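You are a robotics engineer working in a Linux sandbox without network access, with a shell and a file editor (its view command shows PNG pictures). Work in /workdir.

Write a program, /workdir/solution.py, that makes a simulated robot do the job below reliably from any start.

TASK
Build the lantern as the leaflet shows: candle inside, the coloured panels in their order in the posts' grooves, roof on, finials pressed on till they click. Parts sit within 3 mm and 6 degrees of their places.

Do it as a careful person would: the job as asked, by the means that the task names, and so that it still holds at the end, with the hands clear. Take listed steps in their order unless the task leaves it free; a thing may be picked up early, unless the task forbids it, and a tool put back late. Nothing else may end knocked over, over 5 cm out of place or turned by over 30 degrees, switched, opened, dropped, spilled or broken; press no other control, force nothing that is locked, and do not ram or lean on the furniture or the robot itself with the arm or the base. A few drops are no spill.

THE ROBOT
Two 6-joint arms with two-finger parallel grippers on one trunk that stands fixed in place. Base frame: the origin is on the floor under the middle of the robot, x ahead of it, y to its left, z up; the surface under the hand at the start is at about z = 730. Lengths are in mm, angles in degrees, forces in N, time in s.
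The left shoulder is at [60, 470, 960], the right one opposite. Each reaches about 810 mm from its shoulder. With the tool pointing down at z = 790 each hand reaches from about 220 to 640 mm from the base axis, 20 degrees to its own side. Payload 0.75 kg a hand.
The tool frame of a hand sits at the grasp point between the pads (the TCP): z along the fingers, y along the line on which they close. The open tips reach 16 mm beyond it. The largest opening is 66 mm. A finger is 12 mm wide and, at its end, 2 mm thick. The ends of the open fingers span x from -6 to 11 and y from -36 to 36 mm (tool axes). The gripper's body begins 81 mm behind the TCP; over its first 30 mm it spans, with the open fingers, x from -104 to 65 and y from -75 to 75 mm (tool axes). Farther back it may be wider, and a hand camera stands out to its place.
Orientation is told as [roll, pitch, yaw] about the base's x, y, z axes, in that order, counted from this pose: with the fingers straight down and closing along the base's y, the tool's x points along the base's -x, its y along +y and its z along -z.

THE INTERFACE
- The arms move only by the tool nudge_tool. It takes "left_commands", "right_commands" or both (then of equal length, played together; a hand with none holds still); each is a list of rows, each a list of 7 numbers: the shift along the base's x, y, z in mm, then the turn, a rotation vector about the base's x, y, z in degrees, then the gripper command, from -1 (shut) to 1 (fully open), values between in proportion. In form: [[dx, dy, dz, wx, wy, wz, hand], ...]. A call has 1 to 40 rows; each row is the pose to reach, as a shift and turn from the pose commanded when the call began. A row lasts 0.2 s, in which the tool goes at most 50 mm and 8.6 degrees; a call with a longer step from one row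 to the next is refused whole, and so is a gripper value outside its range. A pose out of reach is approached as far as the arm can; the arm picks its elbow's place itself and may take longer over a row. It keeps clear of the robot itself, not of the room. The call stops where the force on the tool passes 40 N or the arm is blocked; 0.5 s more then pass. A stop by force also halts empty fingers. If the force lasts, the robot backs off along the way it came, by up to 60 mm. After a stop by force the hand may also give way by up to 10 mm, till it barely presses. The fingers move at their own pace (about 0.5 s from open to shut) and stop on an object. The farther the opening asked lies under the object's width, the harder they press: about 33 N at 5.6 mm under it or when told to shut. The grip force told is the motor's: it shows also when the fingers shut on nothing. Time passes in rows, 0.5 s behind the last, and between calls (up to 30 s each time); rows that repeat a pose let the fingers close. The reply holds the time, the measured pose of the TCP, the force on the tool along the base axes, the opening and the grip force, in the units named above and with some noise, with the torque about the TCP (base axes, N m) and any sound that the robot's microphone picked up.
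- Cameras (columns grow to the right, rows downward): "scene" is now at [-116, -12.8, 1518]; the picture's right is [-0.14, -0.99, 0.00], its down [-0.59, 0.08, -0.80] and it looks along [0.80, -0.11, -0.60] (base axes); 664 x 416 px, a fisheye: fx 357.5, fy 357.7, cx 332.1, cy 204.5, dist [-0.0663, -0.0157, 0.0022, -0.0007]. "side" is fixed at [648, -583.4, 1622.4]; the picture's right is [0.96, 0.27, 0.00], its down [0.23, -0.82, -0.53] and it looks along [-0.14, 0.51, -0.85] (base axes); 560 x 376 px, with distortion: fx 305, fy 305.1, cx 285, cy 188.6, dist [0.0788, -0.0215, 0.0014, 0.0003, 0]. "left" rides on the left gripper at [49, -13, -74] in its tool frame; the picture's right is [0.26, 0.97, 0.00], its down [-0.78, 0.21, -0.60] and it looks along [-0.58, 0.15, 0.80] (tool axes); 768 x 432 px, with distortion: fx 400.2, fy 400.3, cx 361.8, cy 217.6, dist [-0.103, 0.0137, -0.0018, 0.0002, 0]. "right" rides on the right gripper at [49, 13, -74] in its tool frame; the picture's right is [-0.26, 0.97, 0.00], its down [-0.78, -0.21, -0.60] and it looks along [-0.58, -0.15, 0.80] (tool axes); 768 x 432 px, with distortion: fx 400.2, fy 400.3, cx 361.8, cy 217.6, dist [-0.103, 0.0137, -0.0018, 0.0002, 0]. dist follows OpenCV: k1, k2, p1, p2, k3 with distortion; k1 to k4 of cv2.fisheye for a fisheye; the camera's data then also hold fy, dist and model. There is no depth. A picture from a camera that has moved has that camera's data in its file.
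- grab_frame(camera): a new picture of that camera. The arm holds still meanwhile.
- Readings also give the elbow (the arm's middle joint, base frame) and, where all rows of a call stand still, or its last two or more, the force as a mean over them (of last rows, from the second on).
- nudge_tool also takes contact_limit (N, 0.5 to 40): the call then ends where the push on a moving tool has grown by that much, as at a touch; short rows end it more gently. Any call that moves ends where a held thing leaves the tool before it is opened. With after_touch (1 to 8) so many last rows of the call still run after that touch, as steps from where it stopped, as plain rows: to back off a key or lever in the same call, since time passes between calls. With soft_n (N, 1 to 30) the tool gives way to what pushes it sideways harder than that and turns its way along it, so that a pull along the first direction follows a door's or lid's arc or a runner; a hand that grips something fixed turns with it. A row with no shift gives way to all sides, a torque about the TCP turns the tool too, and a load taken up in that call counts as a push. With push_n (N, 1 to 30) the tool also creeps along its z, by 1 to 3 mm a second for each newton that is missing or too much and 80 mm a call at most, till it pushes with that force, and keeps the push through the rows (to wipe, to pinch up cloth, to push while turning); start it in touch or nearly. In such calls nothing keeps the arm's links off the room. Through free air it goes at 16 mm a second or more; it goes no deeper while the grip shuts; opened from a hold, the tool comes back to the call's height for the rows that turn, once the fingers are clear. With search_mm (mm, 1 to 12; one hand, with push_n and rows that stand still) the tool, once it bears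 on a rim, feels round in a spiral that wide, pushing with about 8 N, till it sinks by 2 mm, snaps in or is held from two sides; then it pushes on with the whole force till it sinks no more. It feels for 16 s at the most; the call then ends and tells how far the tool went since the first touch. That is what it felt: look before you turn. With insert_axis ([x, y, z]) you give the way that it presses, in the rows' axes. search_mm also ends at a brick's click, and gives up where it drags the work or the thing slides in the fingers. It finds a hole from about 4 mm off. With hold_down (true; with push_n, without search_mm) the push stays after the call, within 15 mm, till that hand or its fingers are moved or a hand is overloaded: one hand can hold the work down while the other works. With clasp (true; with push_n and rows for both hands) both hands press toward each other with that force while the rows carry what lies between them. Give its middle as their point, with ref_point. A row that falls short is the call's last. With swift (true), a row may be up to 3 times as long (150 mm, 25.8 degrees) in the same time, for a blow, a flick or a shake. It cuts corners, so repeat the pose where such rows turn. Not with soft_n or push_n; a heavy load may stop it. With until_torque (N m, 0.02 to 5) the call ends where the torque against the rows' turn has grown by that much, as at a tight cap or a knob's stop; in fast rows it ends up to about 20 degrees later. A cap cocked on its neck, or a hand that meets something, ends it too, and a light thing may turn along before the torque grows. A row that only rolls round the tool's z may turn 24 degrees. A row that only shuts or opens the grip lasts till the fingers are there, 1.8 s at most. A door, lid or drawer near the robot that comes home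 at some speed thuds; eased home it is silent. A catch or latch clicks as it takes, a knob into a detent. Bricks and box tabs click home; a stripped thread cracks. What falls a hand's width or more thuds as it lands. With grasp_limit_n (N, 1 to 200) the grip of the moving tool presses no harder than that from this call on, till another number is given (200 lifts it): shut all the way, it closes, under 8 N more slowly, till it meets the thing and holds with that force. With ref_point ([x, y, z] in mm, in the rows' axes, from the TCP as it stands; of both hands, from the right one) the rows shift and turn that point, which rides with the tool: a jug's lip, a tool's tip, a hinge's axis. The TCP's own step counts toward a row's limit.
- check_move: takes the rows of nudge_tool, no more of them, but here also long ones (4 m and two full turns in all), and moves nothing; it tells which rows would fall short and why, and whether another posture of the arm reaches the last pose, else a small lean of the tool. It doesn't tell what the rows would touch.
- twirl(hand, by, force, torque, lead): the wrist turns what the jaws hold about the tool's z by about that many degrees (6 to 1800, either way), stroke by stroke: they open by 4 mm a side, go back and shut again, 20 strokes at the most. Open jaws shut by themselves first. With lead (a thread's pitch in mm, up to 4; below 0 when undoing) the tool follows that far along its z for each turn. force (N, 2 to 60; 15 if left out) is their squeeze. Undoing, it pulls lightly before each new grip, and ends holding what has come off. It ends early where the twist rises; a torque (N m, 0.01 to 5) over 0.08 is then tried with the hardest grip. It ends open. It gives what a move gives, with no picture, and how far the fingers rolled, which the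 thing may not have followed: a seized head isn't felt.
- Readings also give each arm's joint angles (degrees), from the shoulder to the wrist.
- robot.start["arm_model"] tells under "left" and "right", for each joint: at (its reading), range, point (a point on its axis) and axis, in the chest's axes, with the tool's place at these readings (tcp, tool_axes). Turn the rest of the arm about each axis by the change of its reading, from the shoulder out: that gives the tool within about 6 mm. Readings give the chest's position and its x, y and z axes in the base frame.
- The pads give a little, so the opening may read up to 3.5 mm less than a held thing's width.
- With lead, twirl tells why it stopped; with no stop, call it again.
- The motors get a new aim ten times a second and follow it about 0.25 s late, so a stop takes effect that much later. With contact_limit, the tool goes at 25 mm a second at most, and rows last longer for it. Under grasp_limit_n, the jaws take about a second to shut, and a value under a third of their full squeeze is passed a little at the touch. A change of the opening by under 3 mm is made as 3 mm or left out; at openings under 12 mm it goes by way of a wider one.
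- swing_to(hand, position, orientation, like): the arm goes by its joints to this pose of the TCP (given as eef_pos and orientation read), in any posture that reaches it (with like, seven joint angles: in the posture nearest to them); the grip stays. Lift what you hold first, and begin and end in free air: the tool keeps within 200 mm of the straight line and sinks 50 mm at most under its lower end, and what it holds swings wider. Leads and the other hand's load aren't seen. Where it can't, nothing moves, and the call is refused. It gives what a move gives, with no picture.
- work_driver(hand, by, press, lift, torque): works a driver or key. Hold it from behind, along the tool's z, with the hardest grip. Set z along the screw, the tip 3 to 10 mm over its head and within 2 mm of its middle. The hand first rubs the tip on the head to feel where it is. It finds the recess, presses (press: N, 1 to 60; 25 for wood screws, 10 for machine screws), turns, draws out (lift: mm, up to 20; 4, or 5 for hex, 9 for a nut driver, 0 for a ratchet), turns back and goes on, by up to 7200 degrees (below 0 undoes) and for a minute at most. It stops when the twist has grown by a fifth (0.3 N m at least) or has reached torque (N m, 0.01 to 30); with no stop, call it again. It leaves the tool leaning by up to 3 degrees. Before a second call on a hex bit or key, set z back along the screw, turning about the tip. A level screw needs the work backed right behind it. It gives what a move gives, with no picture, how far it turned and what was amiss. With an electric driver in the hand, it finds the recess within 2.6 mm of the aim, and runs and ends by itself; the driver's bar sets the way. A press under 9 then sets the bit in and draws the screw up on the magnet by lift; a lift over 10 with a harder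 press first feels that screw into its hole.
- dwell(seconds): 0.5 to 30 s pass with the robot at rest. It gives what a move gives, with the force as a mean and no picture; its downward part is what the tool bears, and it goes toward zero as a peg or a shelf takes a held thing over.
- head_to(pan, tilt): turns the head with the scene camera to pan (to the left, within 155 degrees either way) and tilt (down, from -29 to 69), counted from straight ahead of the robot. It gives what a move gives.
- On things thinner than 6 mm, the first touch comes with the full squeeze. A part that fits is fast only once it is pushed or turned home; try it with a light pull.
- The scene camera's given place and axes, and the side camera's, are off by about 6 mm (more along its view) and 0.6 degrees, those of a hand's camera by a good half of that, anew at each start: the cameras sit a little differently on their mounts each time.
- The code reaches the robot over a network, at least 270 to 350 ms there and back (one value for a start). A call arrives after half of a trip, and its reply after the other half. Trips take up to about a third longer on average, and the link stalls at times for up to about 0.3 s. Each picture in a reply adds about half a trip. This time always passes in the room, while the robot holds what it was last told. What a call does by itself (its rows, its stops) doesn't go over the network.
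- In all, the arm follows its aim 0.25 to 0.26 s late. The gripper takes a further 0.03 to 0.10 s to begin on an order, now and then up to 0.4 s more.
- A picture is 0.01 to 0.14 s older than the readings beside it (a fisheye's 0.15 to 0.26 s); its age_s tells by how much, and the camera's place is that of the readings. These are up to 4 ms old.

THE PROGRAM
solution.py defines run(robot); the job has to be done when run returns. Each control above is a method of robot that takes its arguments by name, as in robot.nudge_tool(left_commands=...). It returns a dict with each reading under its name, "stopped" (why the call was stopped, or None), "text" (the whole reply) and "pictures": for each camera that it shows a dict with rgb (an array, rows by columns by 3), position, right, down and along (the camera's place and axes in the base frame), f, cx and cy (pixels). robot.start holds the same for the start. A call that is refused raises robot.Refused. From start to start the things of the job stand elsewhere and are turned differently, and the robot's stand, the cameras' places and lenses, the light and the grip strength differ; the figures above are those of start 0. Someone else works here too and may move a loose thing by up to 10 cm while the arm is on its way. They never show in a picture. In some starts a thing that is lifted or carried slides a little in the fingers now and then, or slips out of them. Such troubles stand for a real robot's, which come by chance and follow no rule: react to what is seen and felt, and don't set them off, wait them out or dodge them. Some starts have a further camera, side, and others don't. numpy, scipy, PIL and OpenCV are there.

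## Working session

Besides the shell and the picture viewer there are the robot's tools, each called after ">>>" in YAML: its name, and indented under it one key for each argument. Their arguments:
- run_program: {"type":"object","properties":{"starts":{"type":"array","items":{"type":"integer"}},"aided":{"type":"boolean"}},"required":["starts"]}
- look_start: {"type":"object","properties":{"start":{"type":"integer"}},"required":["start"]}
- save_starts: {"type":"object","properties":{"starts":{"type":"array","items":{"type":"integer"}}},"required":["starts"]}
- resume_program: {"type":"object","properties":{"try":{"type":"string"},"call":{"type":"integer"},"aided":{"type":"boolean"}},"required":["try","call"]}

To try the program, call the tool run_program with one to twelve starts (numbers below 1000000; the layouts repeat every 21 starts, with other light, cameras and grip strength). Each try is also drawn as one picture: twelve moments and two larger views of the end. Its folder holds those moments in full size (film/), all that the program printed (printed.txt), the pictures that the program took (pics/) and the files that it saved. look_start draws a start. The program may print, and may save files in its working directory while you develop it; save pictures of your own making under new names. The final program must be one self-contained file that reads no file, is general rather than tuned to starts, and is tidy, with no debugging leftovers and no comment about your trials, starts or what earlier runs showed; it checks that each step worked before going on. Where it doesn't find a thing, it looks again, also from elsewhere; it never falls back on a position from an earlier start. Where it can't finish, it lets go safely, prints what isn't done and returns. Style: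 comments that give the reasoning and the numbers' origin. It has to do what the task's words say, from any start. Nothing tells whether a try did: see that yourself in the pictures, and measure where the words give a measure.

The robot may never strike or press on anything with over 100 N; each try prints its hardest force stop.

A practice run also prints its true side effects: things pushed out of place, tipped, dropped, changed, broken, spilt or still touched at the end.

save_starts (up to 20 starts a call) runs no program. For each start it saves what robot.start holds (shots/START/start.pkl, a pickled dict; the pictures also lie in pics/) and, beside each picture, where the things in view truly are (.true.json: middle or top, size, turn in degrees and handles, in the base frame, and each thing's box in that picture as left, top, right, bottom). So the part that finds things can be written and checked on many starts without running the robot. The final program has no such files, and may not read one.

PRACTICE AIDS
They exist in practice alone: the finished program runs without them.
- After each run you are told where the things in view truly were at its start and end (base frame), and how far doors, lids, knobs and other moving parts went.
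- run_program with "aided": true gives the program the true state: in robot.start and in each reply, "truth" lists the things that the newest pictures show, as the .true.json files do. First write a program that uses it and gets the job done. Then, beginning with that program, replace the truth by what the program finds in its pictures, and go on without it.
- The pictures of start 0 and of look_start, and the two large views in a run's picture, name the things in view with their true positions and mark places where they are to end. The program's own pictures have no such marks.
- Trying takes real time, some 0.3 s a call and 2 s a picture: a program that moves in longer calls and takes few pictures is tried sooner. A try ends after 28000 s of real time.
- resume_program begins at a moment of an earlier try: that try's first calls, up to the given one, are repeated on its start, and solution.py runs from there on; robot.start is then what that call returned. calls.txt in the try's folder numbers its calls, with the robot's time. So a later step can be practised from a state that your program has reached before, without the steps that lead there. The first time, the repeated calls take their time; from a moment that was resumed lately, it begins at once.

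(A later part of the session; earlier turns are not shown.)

View /workdir/v/a.png

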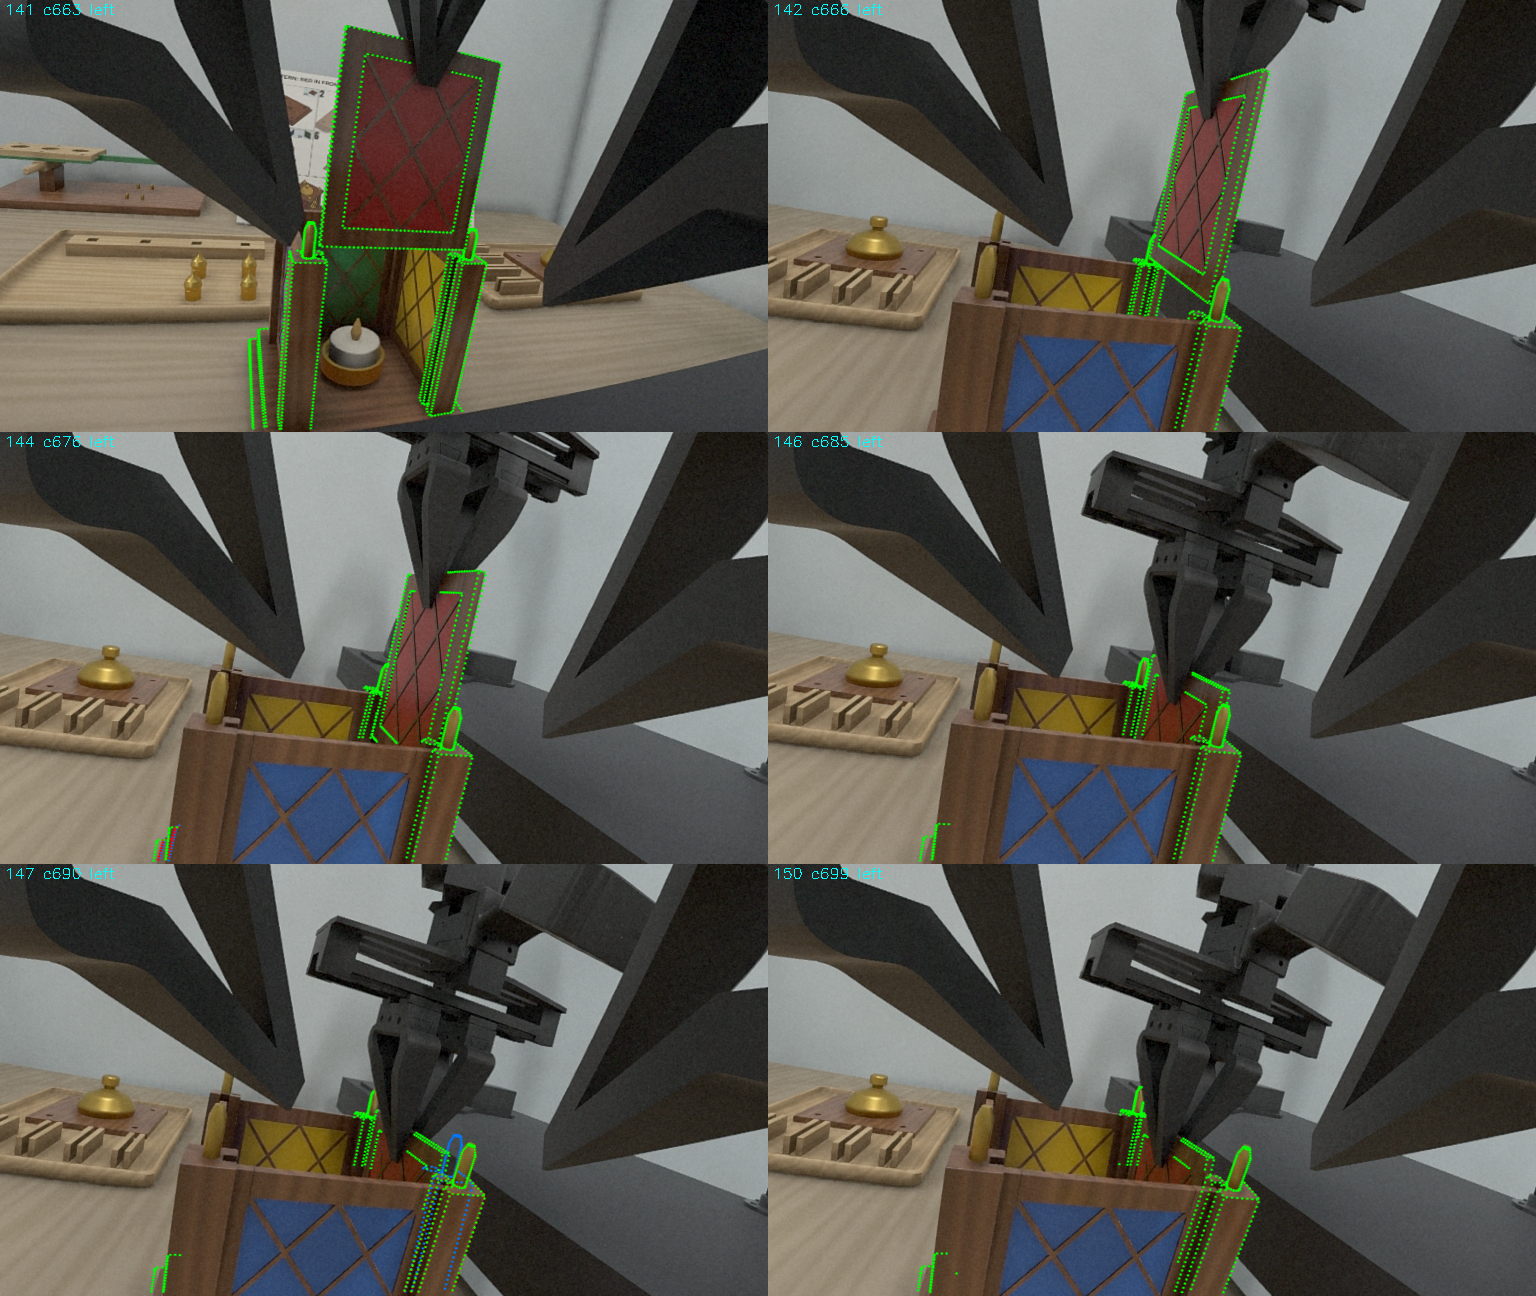

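```bash
cd /workdir && awk '/take yellow/{p=1} /take red/{p=0} p' runs/030_start120/dev.txt | cut -c1-130 | grep -v 'watch off' | head -130
```

```text
== call 492 t 926: take yellow panel
  plan yellow panel [ 450. -277.  741.] -> [308. -56. 752.] right lean 0 pads [ 0.  0. 97.] yaws 90 -1 0.0s
   pic 106 yellow panel: True found 0.81 surprise 3.8 n 375 move [-1.1  0.3 -3.  -0.2 -0.5  0.2] 
   pic 106 red panel: True found 0.96 surprise 2.2 n 257 move [-0.9  0.5  1.1  0.1 -0.   0. ] 
   pic 107 yellow panel: True found 0.64 surprise 1.1 n 223 move [-1.6  0.8 -0.1  0.1 -0.   0.1] 
  grip 2.9 33.0 call 503
== call 504 t 948: set_in yellow panel
   pic 108 base: True found 0.97 surprise 1.2 n 30 move [-1.4 -0.3 -0.6 -0.1  0.1  0.5] 
   pic 108 post: True found 0.69 surprise 2.5 n 385 move [ 0.7  0.6  1.3  0.8  0.  -0.6] 
   pic 108 post: True found 0.95 surprise 2.3 n 242 move [ 1.2  1.   0.1  0.6  0.5 -0.3] 
   pic 108 yellow panel: True found 0.94 surprise 1.0 n 244 move [-0.4  0.4  0.2  0.5 -0.7 -0.4] 
   look off [  2.9   5.  156.3   1.4  -2.6  -1.9] h 158.3 a 7.2 F [4.1 6.8 1.8] call 507
   pic 109 base: True found 0.95 surprise 0.7 n 28 move [-0.1 -0.2 -0.   0.   0.  -0.1] 
   pic 109 post: True found 0.68 surprise 0.7 n 363 move [-0.1 -0.1  0.  -0.1  0.  -0.1] 
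   pic 109 post: True found 0.93 surprise 1.2 n 243 move [ 0.4 -0.3 -0.2 -0.1 -0.2 -0. ] 
   pic 109 yellow panel: True found 0.92 surprise 1.6 n 273 move [-2.1  0.9  0.4  0.   0.2 -0.2] 
   look off [ -2.9   0.7 143.   -0.    0.   -0.2] h 143.0 a 3.0 F [-6.4 -8.7 -4.6] call 511
   pic 110 base: True found 0.86 surprise 1.4 n 28 move [ 0.4  0.   0.2  0.  -0.1  0.1] 
   pic 110 post: False found 0.25 surprise 0.9 n 300 move [ 0.   0.   0.1  0.1 -0.1  0.2] 
   pic 110 post: True found 0.71 surprise 3.2 n 302 move [-0.8 -0.7  0.9  4.   2.6 -0.9] 
   pic 110 post: True found 0.95 surprise 1.5 n 244 move [ 0.2 -0.2 -0.3 -0.  -0.1  0. ] 
   pic 110 yellow panel: False found 0.30 surprise 2.1 n 298 move [ 1.8 -0.  -1.   0.  -0.8  0. ] 
   pic 110 yellow panel: True found 0.81 surprise 3.3 n 313 move [ 28.   -2.3   2.1  -0.7 -14.6   0.3] 
   look off [ 21.4  -1.7 123.5  -0.4 -14.7  -2. ] h 134.9 a 22.8 F [-0.2  2.4  8.6] call 515
   pic 111 base: True found 0.82 surprise 0.6 n 33 move [ 0.1 -0.6  0.4 -0.1  0.   0. ] 
   pic 111 post: False found 0.56 surprise 6.8 n 341 move [ 1.4 -0.2  0.7  4.8 -1.1  1.9] 
   pic 111 post: True found 0.61 surprise 2.6 n 391 move [ 0.3 -0.5  0.5  4.6 -0.8  2.8] 
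   pic 111 post: True found 0.82 surprise 2.7 n 330 move [-0.4  0.9  0.2 -0.1 -0.6 -0.2] 
   pic 111 yellow panel: True found 0.84 surprise 4.9 n 316 move [ 5.4 -0.1 -0.6 -0.1 -1.4 -0.1] 
   look off [ 20.4  -2.1 120.3  -0.8 -16.1  -0.5] h 132.8 a 22.2 F [-2.  -0.7  6.2] call 518
   steer off [ -1.   -2.4 122.5   0.2   0.3  -0. ] h 122.8 a 2.6 F [-8.  -8.4  0.5] call 519
   steer off [  0.5  -0.3 121.6   0.2   0.4  -0.2] h 121.9 a 0.7 F [ -8.3 -11.2   1.8] call 520
   steer off [  0.    0.2 121.5   0.2   0.4  -0.1] h 121.8 a 0.3 F [-3.5 -4.7  3.9] call 521
   steer off [  0.1   0.7 121.3   0.3   0.3  -0.2] h 121.5 a 0.9 F [-0.9 -0.4  6.6] call 522
   steer off [  0.1   0.6 121.1   0.3   0.3  -0.1] h 121.3 a 0.7 F [-2.5 -0.2  6.2] call 523
   steer off [  0.3   1.3 120.3   0.4   0.3  -0.1] h 120.5 a 1.4 F [1.7 3.7 8.4] call 524
   steer off [ -0.2   0.9 118.9   0.3   0.4   0. ] h 119.2 a 0.9 F [2.3 4.8 8.7] call 525
   steer off [ -1.1   0.1 116.7   0.2   0.6   0.2] h 117.2 a 1.1 F [3.3 6.3 8. ] call 526
   steer off [ -1.9   0.3 115.6  -0.2   0.2  -0. ] h 115.8 a 1.9 F [4.7 7.4 6.2] call 527
   steer off [ -1.1   0.1 115.7  -0.1   0.2   0.5] h 115.9 a 1.2 F [-2.3  1.2  2.3] call 528
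   steer off [  0.2   0.  112.4   0.1   0.1   0.4] h 112.5 a 0.4 F [5.2 9.8 8.6] call 529
   steer off [  0.2   0.2 109.9   0.1   0.1   0.3] h 110.0 a 0.5 F [4.2 8.1 8. ] call 530
   peck off [  0.2   0.2 109.9   0.1   0.1   0.3] h 110.0 a 0.5 F [4.2 8.1 8. ] call 530
   pic 112 base: False found 0.30 surprise 0.3 n 27 move [ 0.1  0.2 -0.   0.   0.   0.1] 
   pic 112 base: False found 0.17 surprise 3.8 n 39 move [ 4.3 -4.3  0.3 -0.1 -0.   1.1] 
   pic 112 post: False found 0.62 surprise 8.8 n 452 move [-0.1 -0.6  1.   6.   0.9 -0.1] 
   pic 112 post: True found 0.66 surprise 3.4 n 410 move [-0.5 -0.3  1.2  6.1  1.1 -0.2] 
   pic 112 post: True found 0.80 surprise 0.8 n 334 move [-0.4 -0.6 -0.3  0.   0.2  0.4] 
   pic 112 yellow panel: False found 0.18 surprise 1.9 n 338 move [ 4.1 -1.2 -1.1 -0.4 -0.8  0.2] 
   pic 112 yellow panel: True found 0.60 surprise 4.7 n 324 move [ 30.9  -4.8   4.9  -2.2 -18.2  -1.9] 
   look off [ 26.3  -4.7 115.2  -2.  -18.1  -2.6] h 129.2 a 28.6 F [4.2 8.1 8. ] call 531
   pic 113 base: True found 0.86 surprise 0.4 n 27 move [-0.2  0.4 -0.   0.   0.   0.2] 
   pic 113 post: False found 0.33 surprise 4.3 n 377 move [ 0.8  1.3  0.2 -1.6  1.8  0.5] 
   pic 113 post: True found 0.80 surprise 3.3 n 324 move [-0.5  1.2  1.1 -4.8 -0.2 -1.1] 
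   pic 113 post: True found 0.80 surprise 1.1 n 338 move [-0.2 -0.6 -0.4 -0.4  0.   0.1] 
   pic 113 yellow panel: True found 0.85 surprise 3.2 n 302 move [ 2.5  2.2  2.4  1.1 -1.4  0.3] 
   look off [ 34.1  -1.3 128.6  -0.8 -19.3  -1.2] h 143.5 a 36.7 F [-4.6 -5.1 -4.6] call 533
   pic 114 base: True found 0.83 surprise 0.3 n 30 move [-0.1 -0.   0.   0.   0.   0. ] 
   pic 114 post: False found 0.18 surprise 1.3 n 326 move [ 0.4  0.2  0.2  0.  -0.1  0.2] 
   pic 114 post: True found 0.92 surprise 4.3 n 247 move [ 1.2 -0.3 -1.2 -7.   0.   0.6] 
   pic 114 post: True found 0.82 surprise 0.9 n 336 move [-0.3 -0.2 -0.3  0.1 -0.1 -0.1] 
   pic 114 yellow panel: True found 0.80 surprise 2.2 n 307 move [ 1.7  1.2  0.6  0.5 -0.8  0.3] 
   look off [  9.4   0.9 145.5   0.3  -0.5  -0.8] h 145.9 a 9.5 F [-10.9 -12.3  -4.6] call 536
   pic 115 base: True found 0.80 surprise 0.4 n 30 move [-0.  -0.1  0.1 -0.   0.   0. ] 
   pic 115 post: True found 0.91 surprise 1.0 n 246 move [ 0.5 -0.1 -0.3 -0.1 -0.4 -0.1] 
   pic 115 post: True found 0.81 surprise 0.6 n 323 move [-0.1 -0.1  0.   0.   0.  -0. ] 
   pic 115 yellow panel: True found 0.76 surprise 1.5 n 320 move [-0.1  0.6  0.6  0.4 -0.2  0.2] 
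   look off [ -1.9   0.4 118.8   0.3   0.1   0.3] h 118.9 a 2.0 F [ 5.4  6.7 -0.3] call 539
   steer off [  0.7  -0.5 118.1   0.   -0.4   0.1] h 118.4 a 0.9 F [-0.9  0.7  0.9] call 540
   steer off [  0.7   0.3 116.4   0.   -0.5  -0.1] h 116.8 a 0.8 F [6.4 4.5 2.1] call 541
   steer off [ -0.4  -0.8 116.8  -0.3  -0.4  -0.2] h 117.1 a 1.1 F [-8.  -7.8 -3.1] call 542
   steer off [  0.1  -0.2 116.8  -0.2  -0.5  -0.1] h 117.1 a 0.3 F [-9.6 -9.5 -2.7] call 543
   steer off [  1.    0.  115.   -0.   -0.2  -0.1] h 115.2 a 1.0 F [0.8 0.1 1.8] call 544
   steer off [ -0.9   1.1 112.9   0.1   0.2  -0.2] h 113.0 a 1.6 F [7.9 8.6 7.2] call 545
   steer off [ -2.7   0.8 108.2   0.2   0.5   0. ] h 108.6 a 2.8 F [6.8 7.2 7.9] call 546
   peck off [ -2.7   0.8 108.2   0.2   0.5   0. ] h 108.6 a 2.8 F [6.8 7.2 7.9] call 546
   pic 116 base: True found 0.86 surprise 0.4 n 32 move [ 0.3 -0.3  0.   0.   0.   0.1] 
   pic 116 post: False found 0.62 surprise 5.8 n 291 move [-0.1 -0.1  0.   4.   0.2 -0. ] 
   pic 116 post: True found 0.63 surprise 2.0 n 291 move [-0.1  0.1  0.1  4.1  0.4 -0.4] 
   pic 116 post: True found 0.81 surprise 0.9 n 284 move [-0.2  0.3 -0.   0.1  0.2  0.3] 
   pic 116 yellow panel: False found 0.82 surprise 7.3 n 307 move [12.5  0.2  1.1  0.1 -7.2  0.2] 
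   pic 116 yellow panel: True found 0.81 surprise 2.4 n 297 move [13.   1.4  1.5  0.9 -7.6  0.3] 
   look off [  6.    2.7 109.6   1.2  -7.1   0.4] h 115.2 a 6.8 F [6.8 7.2 7.9] call 547
   pic 117 base: True found 0.94 surprise 0.2 n 32 move [ 0.1 -0.   0.   0.   0.   0. ] 
   pic 117 post: True found 0.88 surprise 4.8 n 200 move [ 0.3  0.3 -0.1 -3.3 -0.5  0.1] 
   pic 117 post: True found 0.80 surprise 0.7 n 330 move [-0.2 -0.5 -0.3 -0.2 -0.1 -0. ] 
   pic 117 yellow panel: True found 0.81 surprise 0.4 n 297 move [ 0.4 -0.1  0.2 -0.  -0.3  0.1] 
   look off [ 11.4   1.9 115.6   0.7  -7.4   0.8] h 121.4 a 11.9 F [-7.7 -8.8 -4.2] call 549
   pic 118 base: True found 0.94 surprise 0.3 n 32 move [ 0.1 -0.   0.   0.   0.  -0. ] 
   pic 118 post: True found 0.93 surprise 2.0 n 246 move [ 0.3 -0.1 -0.3 -0.2 -0.2 -0.2] 
   pic 118 post: True found 0.84 surprise 1.5 n 330 move [-0.2 -0.6 -0.1  0.  -0.  -0. ] 
   pic 118 yellow panel: True found 0.79 surprise 0.7 n 297 move [ 0.4  0.1  0.3 -0.1  0.1 -0. ] 
   look off [ -0.   -0.4 144.6   0.2  -0.6  -0.3] h 145.1 a 0.6 F [-5.3 -4.9 -1.2] call 552
   pic 119 base: True found 0.91 surprise 1.0 n 32 move [-0.3 -0.1  0.1  0.   0.   0. ] 
   pic 119 post: True found 0.91 surprise 1.7 n 247 move [ 0.3  0.1 -0.1 -0.1 -0.1 -0. ] 
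   pic 119 post: True found 0.81 surprise 1.1 n 330 move [-0.2 -0.5 -0.1  0.  -0.   0. ] 
   pic 119 yellow panel: True found 0.81 surprise 0.3 n 297 move [ 0.   0.1 -0.2 -0.  -0.   0. ] 
   look off [  3.9   8.1 136.6   1.2  -0.3  -0.7] h 136.9 a 9.5 F [-9.4 -9.6 -3.1] call 559
   pic 120 base: True found 0.68 surprise 0.4 n 32 move [-0.5  0.1 -0.2  0.   0.1  0. ] 
   pic 120 post: True found 0.62 surprise 1.4 n 306 move [-0.2 -0.   0.2 -0.1 -0.3  0. ] 
   pic 120 post: True found 0.97 surprise 4.3 n 214 move [ 1.7  2.3  0.5  0.1  0.1 -0.8] 
   pic 120 yellow panel: True found 0.83 surprise 2.9 n 317 move [-0.6  0.4  0.9  0.2 -0.5  0.6] 
   look off [  4.2   8.4 136.1   1.6  -1.    1.1] h 136.8 a 10.2 F [-4.2 -3.9 -0.2] call 561
   steer off [ -2.    0.2 119.6  -0.9   1.5   0.1] h 120.8 a 2.0 F [ 4.7  4.9 -1.3] call 562
   steer off [ -1.2  -1.9 118.1  -0.1   0.1   0.1] h 118.2 a 2.3 F [12.3 12.2  1. ] call 563
   steer off [ -0.6  -0.4 115.4   0.1  -0.2  -0. ] h 115.6 a 0.7 F [10.3 11.6  1.9] call 564
   steer off [ -0.6  -0.4 114.3   0.2  -0.3   0.1] h 114.5 a 0.8 F [7.8 7.5 0.3] call 565
   steer off [ -0.3   0.2 114.9   0.3  -0.4   0.1] h 115.2 a 0.4 F [-6.5 -5.8 -3.2] call 566
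   steer off [  1.5   1.8 114.    0.7  -0.7   0.1] h 114.5 a 2.4 F [8.3 7.7 1.5] call 567
   steer off [  0.1  -0.2 110.9   0.2  -0.4   0.2] h 111.2 a 0.4 F [10.2 10.8  0.9] call 568
   steer off [ -1.2  -1.3 105.   -0.   -0.1   0.2] h 105.1 a 1.8 F [10.8 11.5  1.4] call 569
   peck off [ -1.2  -1.3 105.   -0.   -0.1   0.2] h 105.1 a 1.8 F [10.8 11.5  1.4] call 569
   pic 121 base: True found 0.74 surprise 0.6 n 29 move [-0.7  0.  -0.  -0.   0.  -0. ] 
   pic 121 post: True found 0.73 surprise 1.6 n 286 move [ 0.3 -0.7  0.1 -0.1 -0.2 -0.9] 
   pic 121 post: True found 0.91 surprise 0.8 n 222 move [ 0.4 -0.3 -0.2  0.2 -0.1  0. ] 
   pic 121 yellow panel: True found 0.84 surprise 0.6 n 287 move [ 0.6  0.   0.2  0.  -0.2  0.2] 
   look off [ -0.4  -0.9 105.4   0.   -0.3   0.3] h 105.7 a 1.2 F [10.8 11.5  1.4] call 570
   steer off [-0.  -1.4 98.8 -0.1 -0.2  0. ] h 99.0 a 1.4 F [-1.1  0.   0.6] call 571
   steer off [-0.4  0.6 91.   0.1 -0.3 -0.3] h 91.2 a 1.0 F [4.7 5.  2.8] call 572
   steer off [ 0.4  1.4 84.8  0.4 -0.4 -0.1] h 85.1 a 1.5 F [-1.  -0.5  2.3] call 573
   steer off [ 0.  -0.4 74.8  0.2 -0.4  0. ] h 75.1 a 0.4 F [3.7 4.5 1.9] call 574
   pic 122 base: True found 0.79 surprise 0.2 n 28 move [-0.1 -0.2 -0.   0.   0.   0. ] 
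   pic 122 post: True found 0.68 surprise 1.3 n 236 move [-0.  -0.3  0.   0.2  0.1 -1.5] 
   pic 122 post: True found 0.93 surprise 1.0 n 226 move [ 0.6 -0.2 -0.3 -0.   0.1  0.2] 
   pic 122 yellow panel: True found 0.79 surprise 0.8 n 249 move [ 0.  -0.4 -0.6 -0.   0.2 -0.1] 
   look off [-0.4 -0.5 74.5  0.2 -0.2 -0. ] h 74.7 a 0.7 F [3.7 4.5 1.9] call 575
   steer off [ 0.1 -0.6 65.5  0.4 -0.4 -0.1] h 65.8 a 0.7 F [3.5 3.1 3.4] call 576
   steer off [-1.7 -0.7 55.7 -0.3  0.1  0.2] h 55.8 a 1.9 F [-10.4 -10.5  -2.1] call 577
   steer off [ 2.5  1.2 49.6  0.2 -0.3  0.2] h 49.8 a 2.8 F [3.1 2.8 2.3] call 578
   steer off [-0.9 -0.8 39.9 -0.1  0.2  0.1] h 40.1 a 1.2 F [4.9 5.4 0.9] call 579
```

```bash
cd /workdir && cat src/p3_vision.py
```

```text
# ---------------------------------------------------------------------------
# Pictures
# ---------------------------------------------------------------------------

# Brightness and two colour differences; the latter are stressed because shading leaves them alone.
CHANNELS = np.array([[1 / 3, 1 / 3, 1 / 3], [2, -2, 0], [0, 1.5, -1.5]], np.float32)
EDGE_NOISE = 0.3   # px: the error of a whole edge's place, however many points lie on it


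class View:
    """One picture with its lens."""

    def __init__(self, picture):
        self.rgb = picture["rgb"]
        self.size = np.array(self.rgb.shape[1::-1])
        self.focal = np.array([picture["f"], picture.get("fy", picture["f"])])
        self.centre = np.array([picture["cx"], picture["cy"]])
        self.dist, self.fisheye = np.array(picture["dist"], float), picture["model"] == "fisheye"
        axes = np.stack([picture["right"], picture["down"], picture["along"]], 1)
        self.told = pose(Rotation.from_matrix(axes).as_matrix(), picture["position"])
        smooth = cv2.GaussianBlur(self.rgb.astype(np.float32), (0, 0), 0.6)
        # The lens blurs light, not grey values, so edges lie right only with the gamma undone.
        self.light = 255 * (smooth / 255) ** 2.2
        self.logs = np.log(smooth + 8) @ CHANNELS.T
        self.cover = []   # (shape, pose in the camera's frame) of all that may hide something
        self.ridges = {}

    def pixels(self, X):
        xy = X[..., :2] / np.maximum(X[..., 2:], 1e-3)
        r2, k = (xy ** 2).sum(-1, keepdims=True), self.dist
        if self.fisheye:
            r = np.sqrt(r2) + 1e-9
            t = np.arctan(r)
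            xy = xy / r * t * (1 + t ** 2 * (k[0] + t ** 2 * (k[1] + t ** 2 * (k[2] + t ** 2 * k[3]))))
        else:
            r2 = np.minimum(r2, 2.5)   # the polynomial means nothing far outside the picture
            p = k[[3, 2]]
            xy = xy * (1 + r2 * (k[0] + r2 * (k[1] + r2 * k[4])) + 2 * np.clip(xy, -2, 2) @ p[:, None]) + r2 * p
        return xy * self.focal + self.centre

    def shows(self, shape, T, points):
        """Which points of a shape at T are inside the picture and not hidden."""
        X = apply(T, points)
        uv = self.pixels(X)
        ok = (X[:, 2] > 15) & (uv > 3).all(1) & (uv < self.size - 4).all(1)
        for other, where in [(shape, T)] + self.cover:
            ok[ok] = ~other.hides(inv(where)[:3, 3], apply(inv(where), X[ok]))
        return ok

    def edges(self, shape, T):
        points, directions, number = shape.outline(inv(T)[:3, 3])
        ok = self.shows(shape, T, points)
        return points[ok], directions[ok], number[ok]

    def project(self, T, points, directions):
        """Edge points' pixels, the edges' normals there, and the pixels' change with a twist of T."""
        X = apply(T, points)
        uv = self.pixels(X)
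        G = np.stack([self.pixels(X + 0.01 * T[:3, k]) - uv for k in range(3)], -1) * 100
        along = np.einsum("nij,nj->ni", G, directions)
        normals = along[:, ::-1] * (-1, 1) / (norm(along, axis=1, keepdims=True) + 1e-9)
        return uv, normals, np.concatenate([G, np.cross(points[:, None], G) * DEG], -1)

    def nearest_edges(self, uv, normals, reach):
        """How far along its normal each point has an edge of the picture, and how clear that is (0 to 1)."""
        d = np.arange(-reach - 2, reach + 2.01, 0.5)
        profile = 0
        for along in range(-2, 3):
            at = (uv + along * normals[:, ::-1] * (1, -1))[:, None] + d[:, None] * normals[:, None]
            profile += cv2.remap(self.light, at.astype(np.float32), None, cv2.INTER_LINEAR,
                                 borderMode=cv2.BORDER_REPLICATE) / 5
        level = 2.2 * profile.mean(1, keepdims=True) + 6
        d, g = d[2:-2], norm((profile[:, 4:] - profile[:, :-4]) / level @ CHANNELS.T, axis=2)
        peak = np.zeros(g.shape, bool)
        peak[:, 1:-1] = (g[:, 1:-1] >= g[:, :-2]) & (g[:, 1:-1] > g[:, 2:])
        i = np.arange(len(g))
        k = np.argmax(peak * np.minimum(g, 0.5) * np.exp(-(d / reach) ** 2), 1).clip(1, len(d) - 2)
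        a, b, c = g[i, k - 1], g[i, k], g[i, k + 1]
        clear = peak[i, k] * np.clip((b - 0.04) / 0.12, 0, 1)
        return np.where(clear > 0, d[k] + 0.25 * (a - c) / np.minimum(a - 2 * b + c, -1e-6), 0), clear

    def ridge_maps(self, blur):
        """Edge strength (0 to 1) for eight directions, widened by blur pixels."""
        if blur not in self.ridges:
            if blur:
                maps = [cv2.GaussianBlur(cv2.dilate(m, np.ones((blur + 1, blur + 1))), (0, 0), blur / 2)
                        for m in self.ridge_maps(0)]
            else:
                gx, gy = (cv2.Sobel(cv2.GaussianBlur(self.logs, (0, 0), 0.8), cv2.CV_32F, *o) / 4 for o in ((1, 0), (0, 1)))
                across = [norm(gx * np.float32(np.cos(a)) + gy * np.float32(np.sin(a)), axis=2) for a in np.arange(8) * np.pi / 8]
                maps = [np.maximum(across[k] - across[k - 4], 0) for k in range(8)]
                maps = [m / (m + 0.1) for m in maps]
            self.ridges[blur] = np.array(maps)
        return self.ridges[blur]

    def sample(self, maps, layers, uv):
        u, v = (np.clip(np.rint(uv[..., k]).astype(int), 0, self.size[k] - 1) for k in (0, 1))
        return maps[layers, v, u]


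def thinned(count, most):
    return np.linspace(0, count - 1, min(count, most)).astype(int)


def guesses(view, shape, T, spread):
    """A few poses near T (covariance spread) at which the outline lies on edges of the picture.

    Thousands are drawn, and the best bred on ever sharper edge maps."""
    points, directions, _ = view.edges(shape, T)
    if len(points) < 10:
        return [T]
    some = thinned(len(points), 160)
    uv, normals, G = view.project(T, points[some], directions[some])
    layers = np.rint(np.arctan2(normals[:, 1], normals[:, 0]) * 8 / np.pi).astype(int) % 8
    root = np.linalg.cholesky(spread)
    _, sway, axes = np.linalg.svd(G.reshape(-1, 6) @ root / np.sqrt(len(uv)), full_matrices=False)
    if sway[0] < 0.7:
        return [T]
    root, dice = root @ axes.T, np.random.default_rng(0)
    moves = (G @ root).reshape(-1, 6).T.astype(np.float32)
    z = 1.4 * dice.standard_normal((int(np.clip(60 * np.prod(1 + sway / 2), 1000, 16000)), 6))
    for blur in (8, 4, 2, 0)[0 if sway[0] > 15 else 1 if sway[0] > 4 else 2:]:
        at = uv + (z.astype(np.float32) @ moves).reshape(len(z), -1, 2)
        score = view.sample(view.ridge_maps(blur), layers, at).mean(1) - 0.002 * (z ** 2).sum(1)
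        best, z = [], z[np.argsort(-score)[:1500]]
        while len(z) and len(best) < (40 if blur else 3):
            best.append(z[0])
            z = z[norm((z - z[0]) * sway, axis=1) > 1.5 + blur / 2]
        z = np.repeat(best, 100, 0) + dice.standard_normal((100 * len(best), 6)) * np.minimum(0.5 * blur / sway, 0.7)
    return [T @ twist(root @ z) for z in best]


def mixup(uv, normals):
    """How far an edge may seem off because a parallel one runs within 3.5 px of it."""
    across, along = (n @ uv.T - (n * uv).sum(1, keepdims=True) for n in (normals, normals[:, ::-1] * (1, -1)))
    beside = (np.abs(across) < 3.5) & (np.abs(along) < 5) & (np.abs(normals @ normals.T) > 0.97)
    return np.abs(across * beside).max(1) / 2


def fit(view, shape, T, expected, spread):
    """Pull the outline at T onto the picture's edges, against the spring of the expected pose.

    Returns the pose, the information that the edges give on it, and the share of them found."""
    spring = block_diag(np.linalg.inv(spread), EDGE_NOISE ** -2)
    for reach in 4, 3, 2, 1.5:
        points, directions, number = view.edges(shape, T)
        if len(points) < 10:
            return T, 0 * spread, 0.0
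        uv, normals, G = view.project(T, points, directions)
        gap, clear = view.nearest_edges(uv, normals, reach)
        # A seventh unknown lets the whole outline swell, as bright things do. Without it, a small
        # part's size in the picture would seem to tell its distance far better than it does.
        outward = uv - uv.mean(0)
        J = np.c_[np.einsum("ni,nij->nj", normals, G), (normals * outward).sum(1) / (norm(outward, axis=1) + 1)]
        # The points of one edge err together, so an edge counts as three at most.
        weight = clear / np.maximum(np.bincount(number)[number] / 3, 2) / (EDGE_NOISE ** 2 + mixup(uv, normals) ** 2)
        stretch, x = np.r_[untwist(inv(expected) @ T), 0], np.zeros(7)
        for width in reach, reach / 2, 0.8, 0.8:
            w = weight / (1 + ((gap - J @ x) / width) ** 2) ** 2
            H = J.T @ (J * w[:, None])
            x = np.linalg.solve(H + spring, J.T @ (w * gap) - spring @ stretch)
        T = T @ twist(x)
    information = H[:6, :6] - np.outer(H[:6, 6], H[:6, 6]) / (H + spring)[6, 6]
    return T, information, float(np.mean(np.minimum(2 * clear, 1) * (np.abs(gap - J @ x) < 0.9)))


def match(view, shape, expected, spread):
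    """The best fit near the expected pose, and its distance from it in standard deviations."""
    fits = []
    for guess in guesses(view, shape, expected, spread):
        T, information, found = fit(view, shape, guess, expected, spread)
        x = untwist(inv(expected) @ T)
        fits.append((T, information, found, np.sqrt(x @ np.linalg.solve(spread, x))))
    return max(fits, key=lambda f: f[2] - 0.003 * f[3] ** 2)
```

```bash
cd /workdir && python3 show.py 030_start118 143 144 145 146 147 150 -n 3 -r -b 300,150,520,432 -k 2.3 && python3 show.py 030_start120 108 109 110 111 -n 2 -b 230,0,560,330 -k 2 -o b
```

```text
(no output)
```

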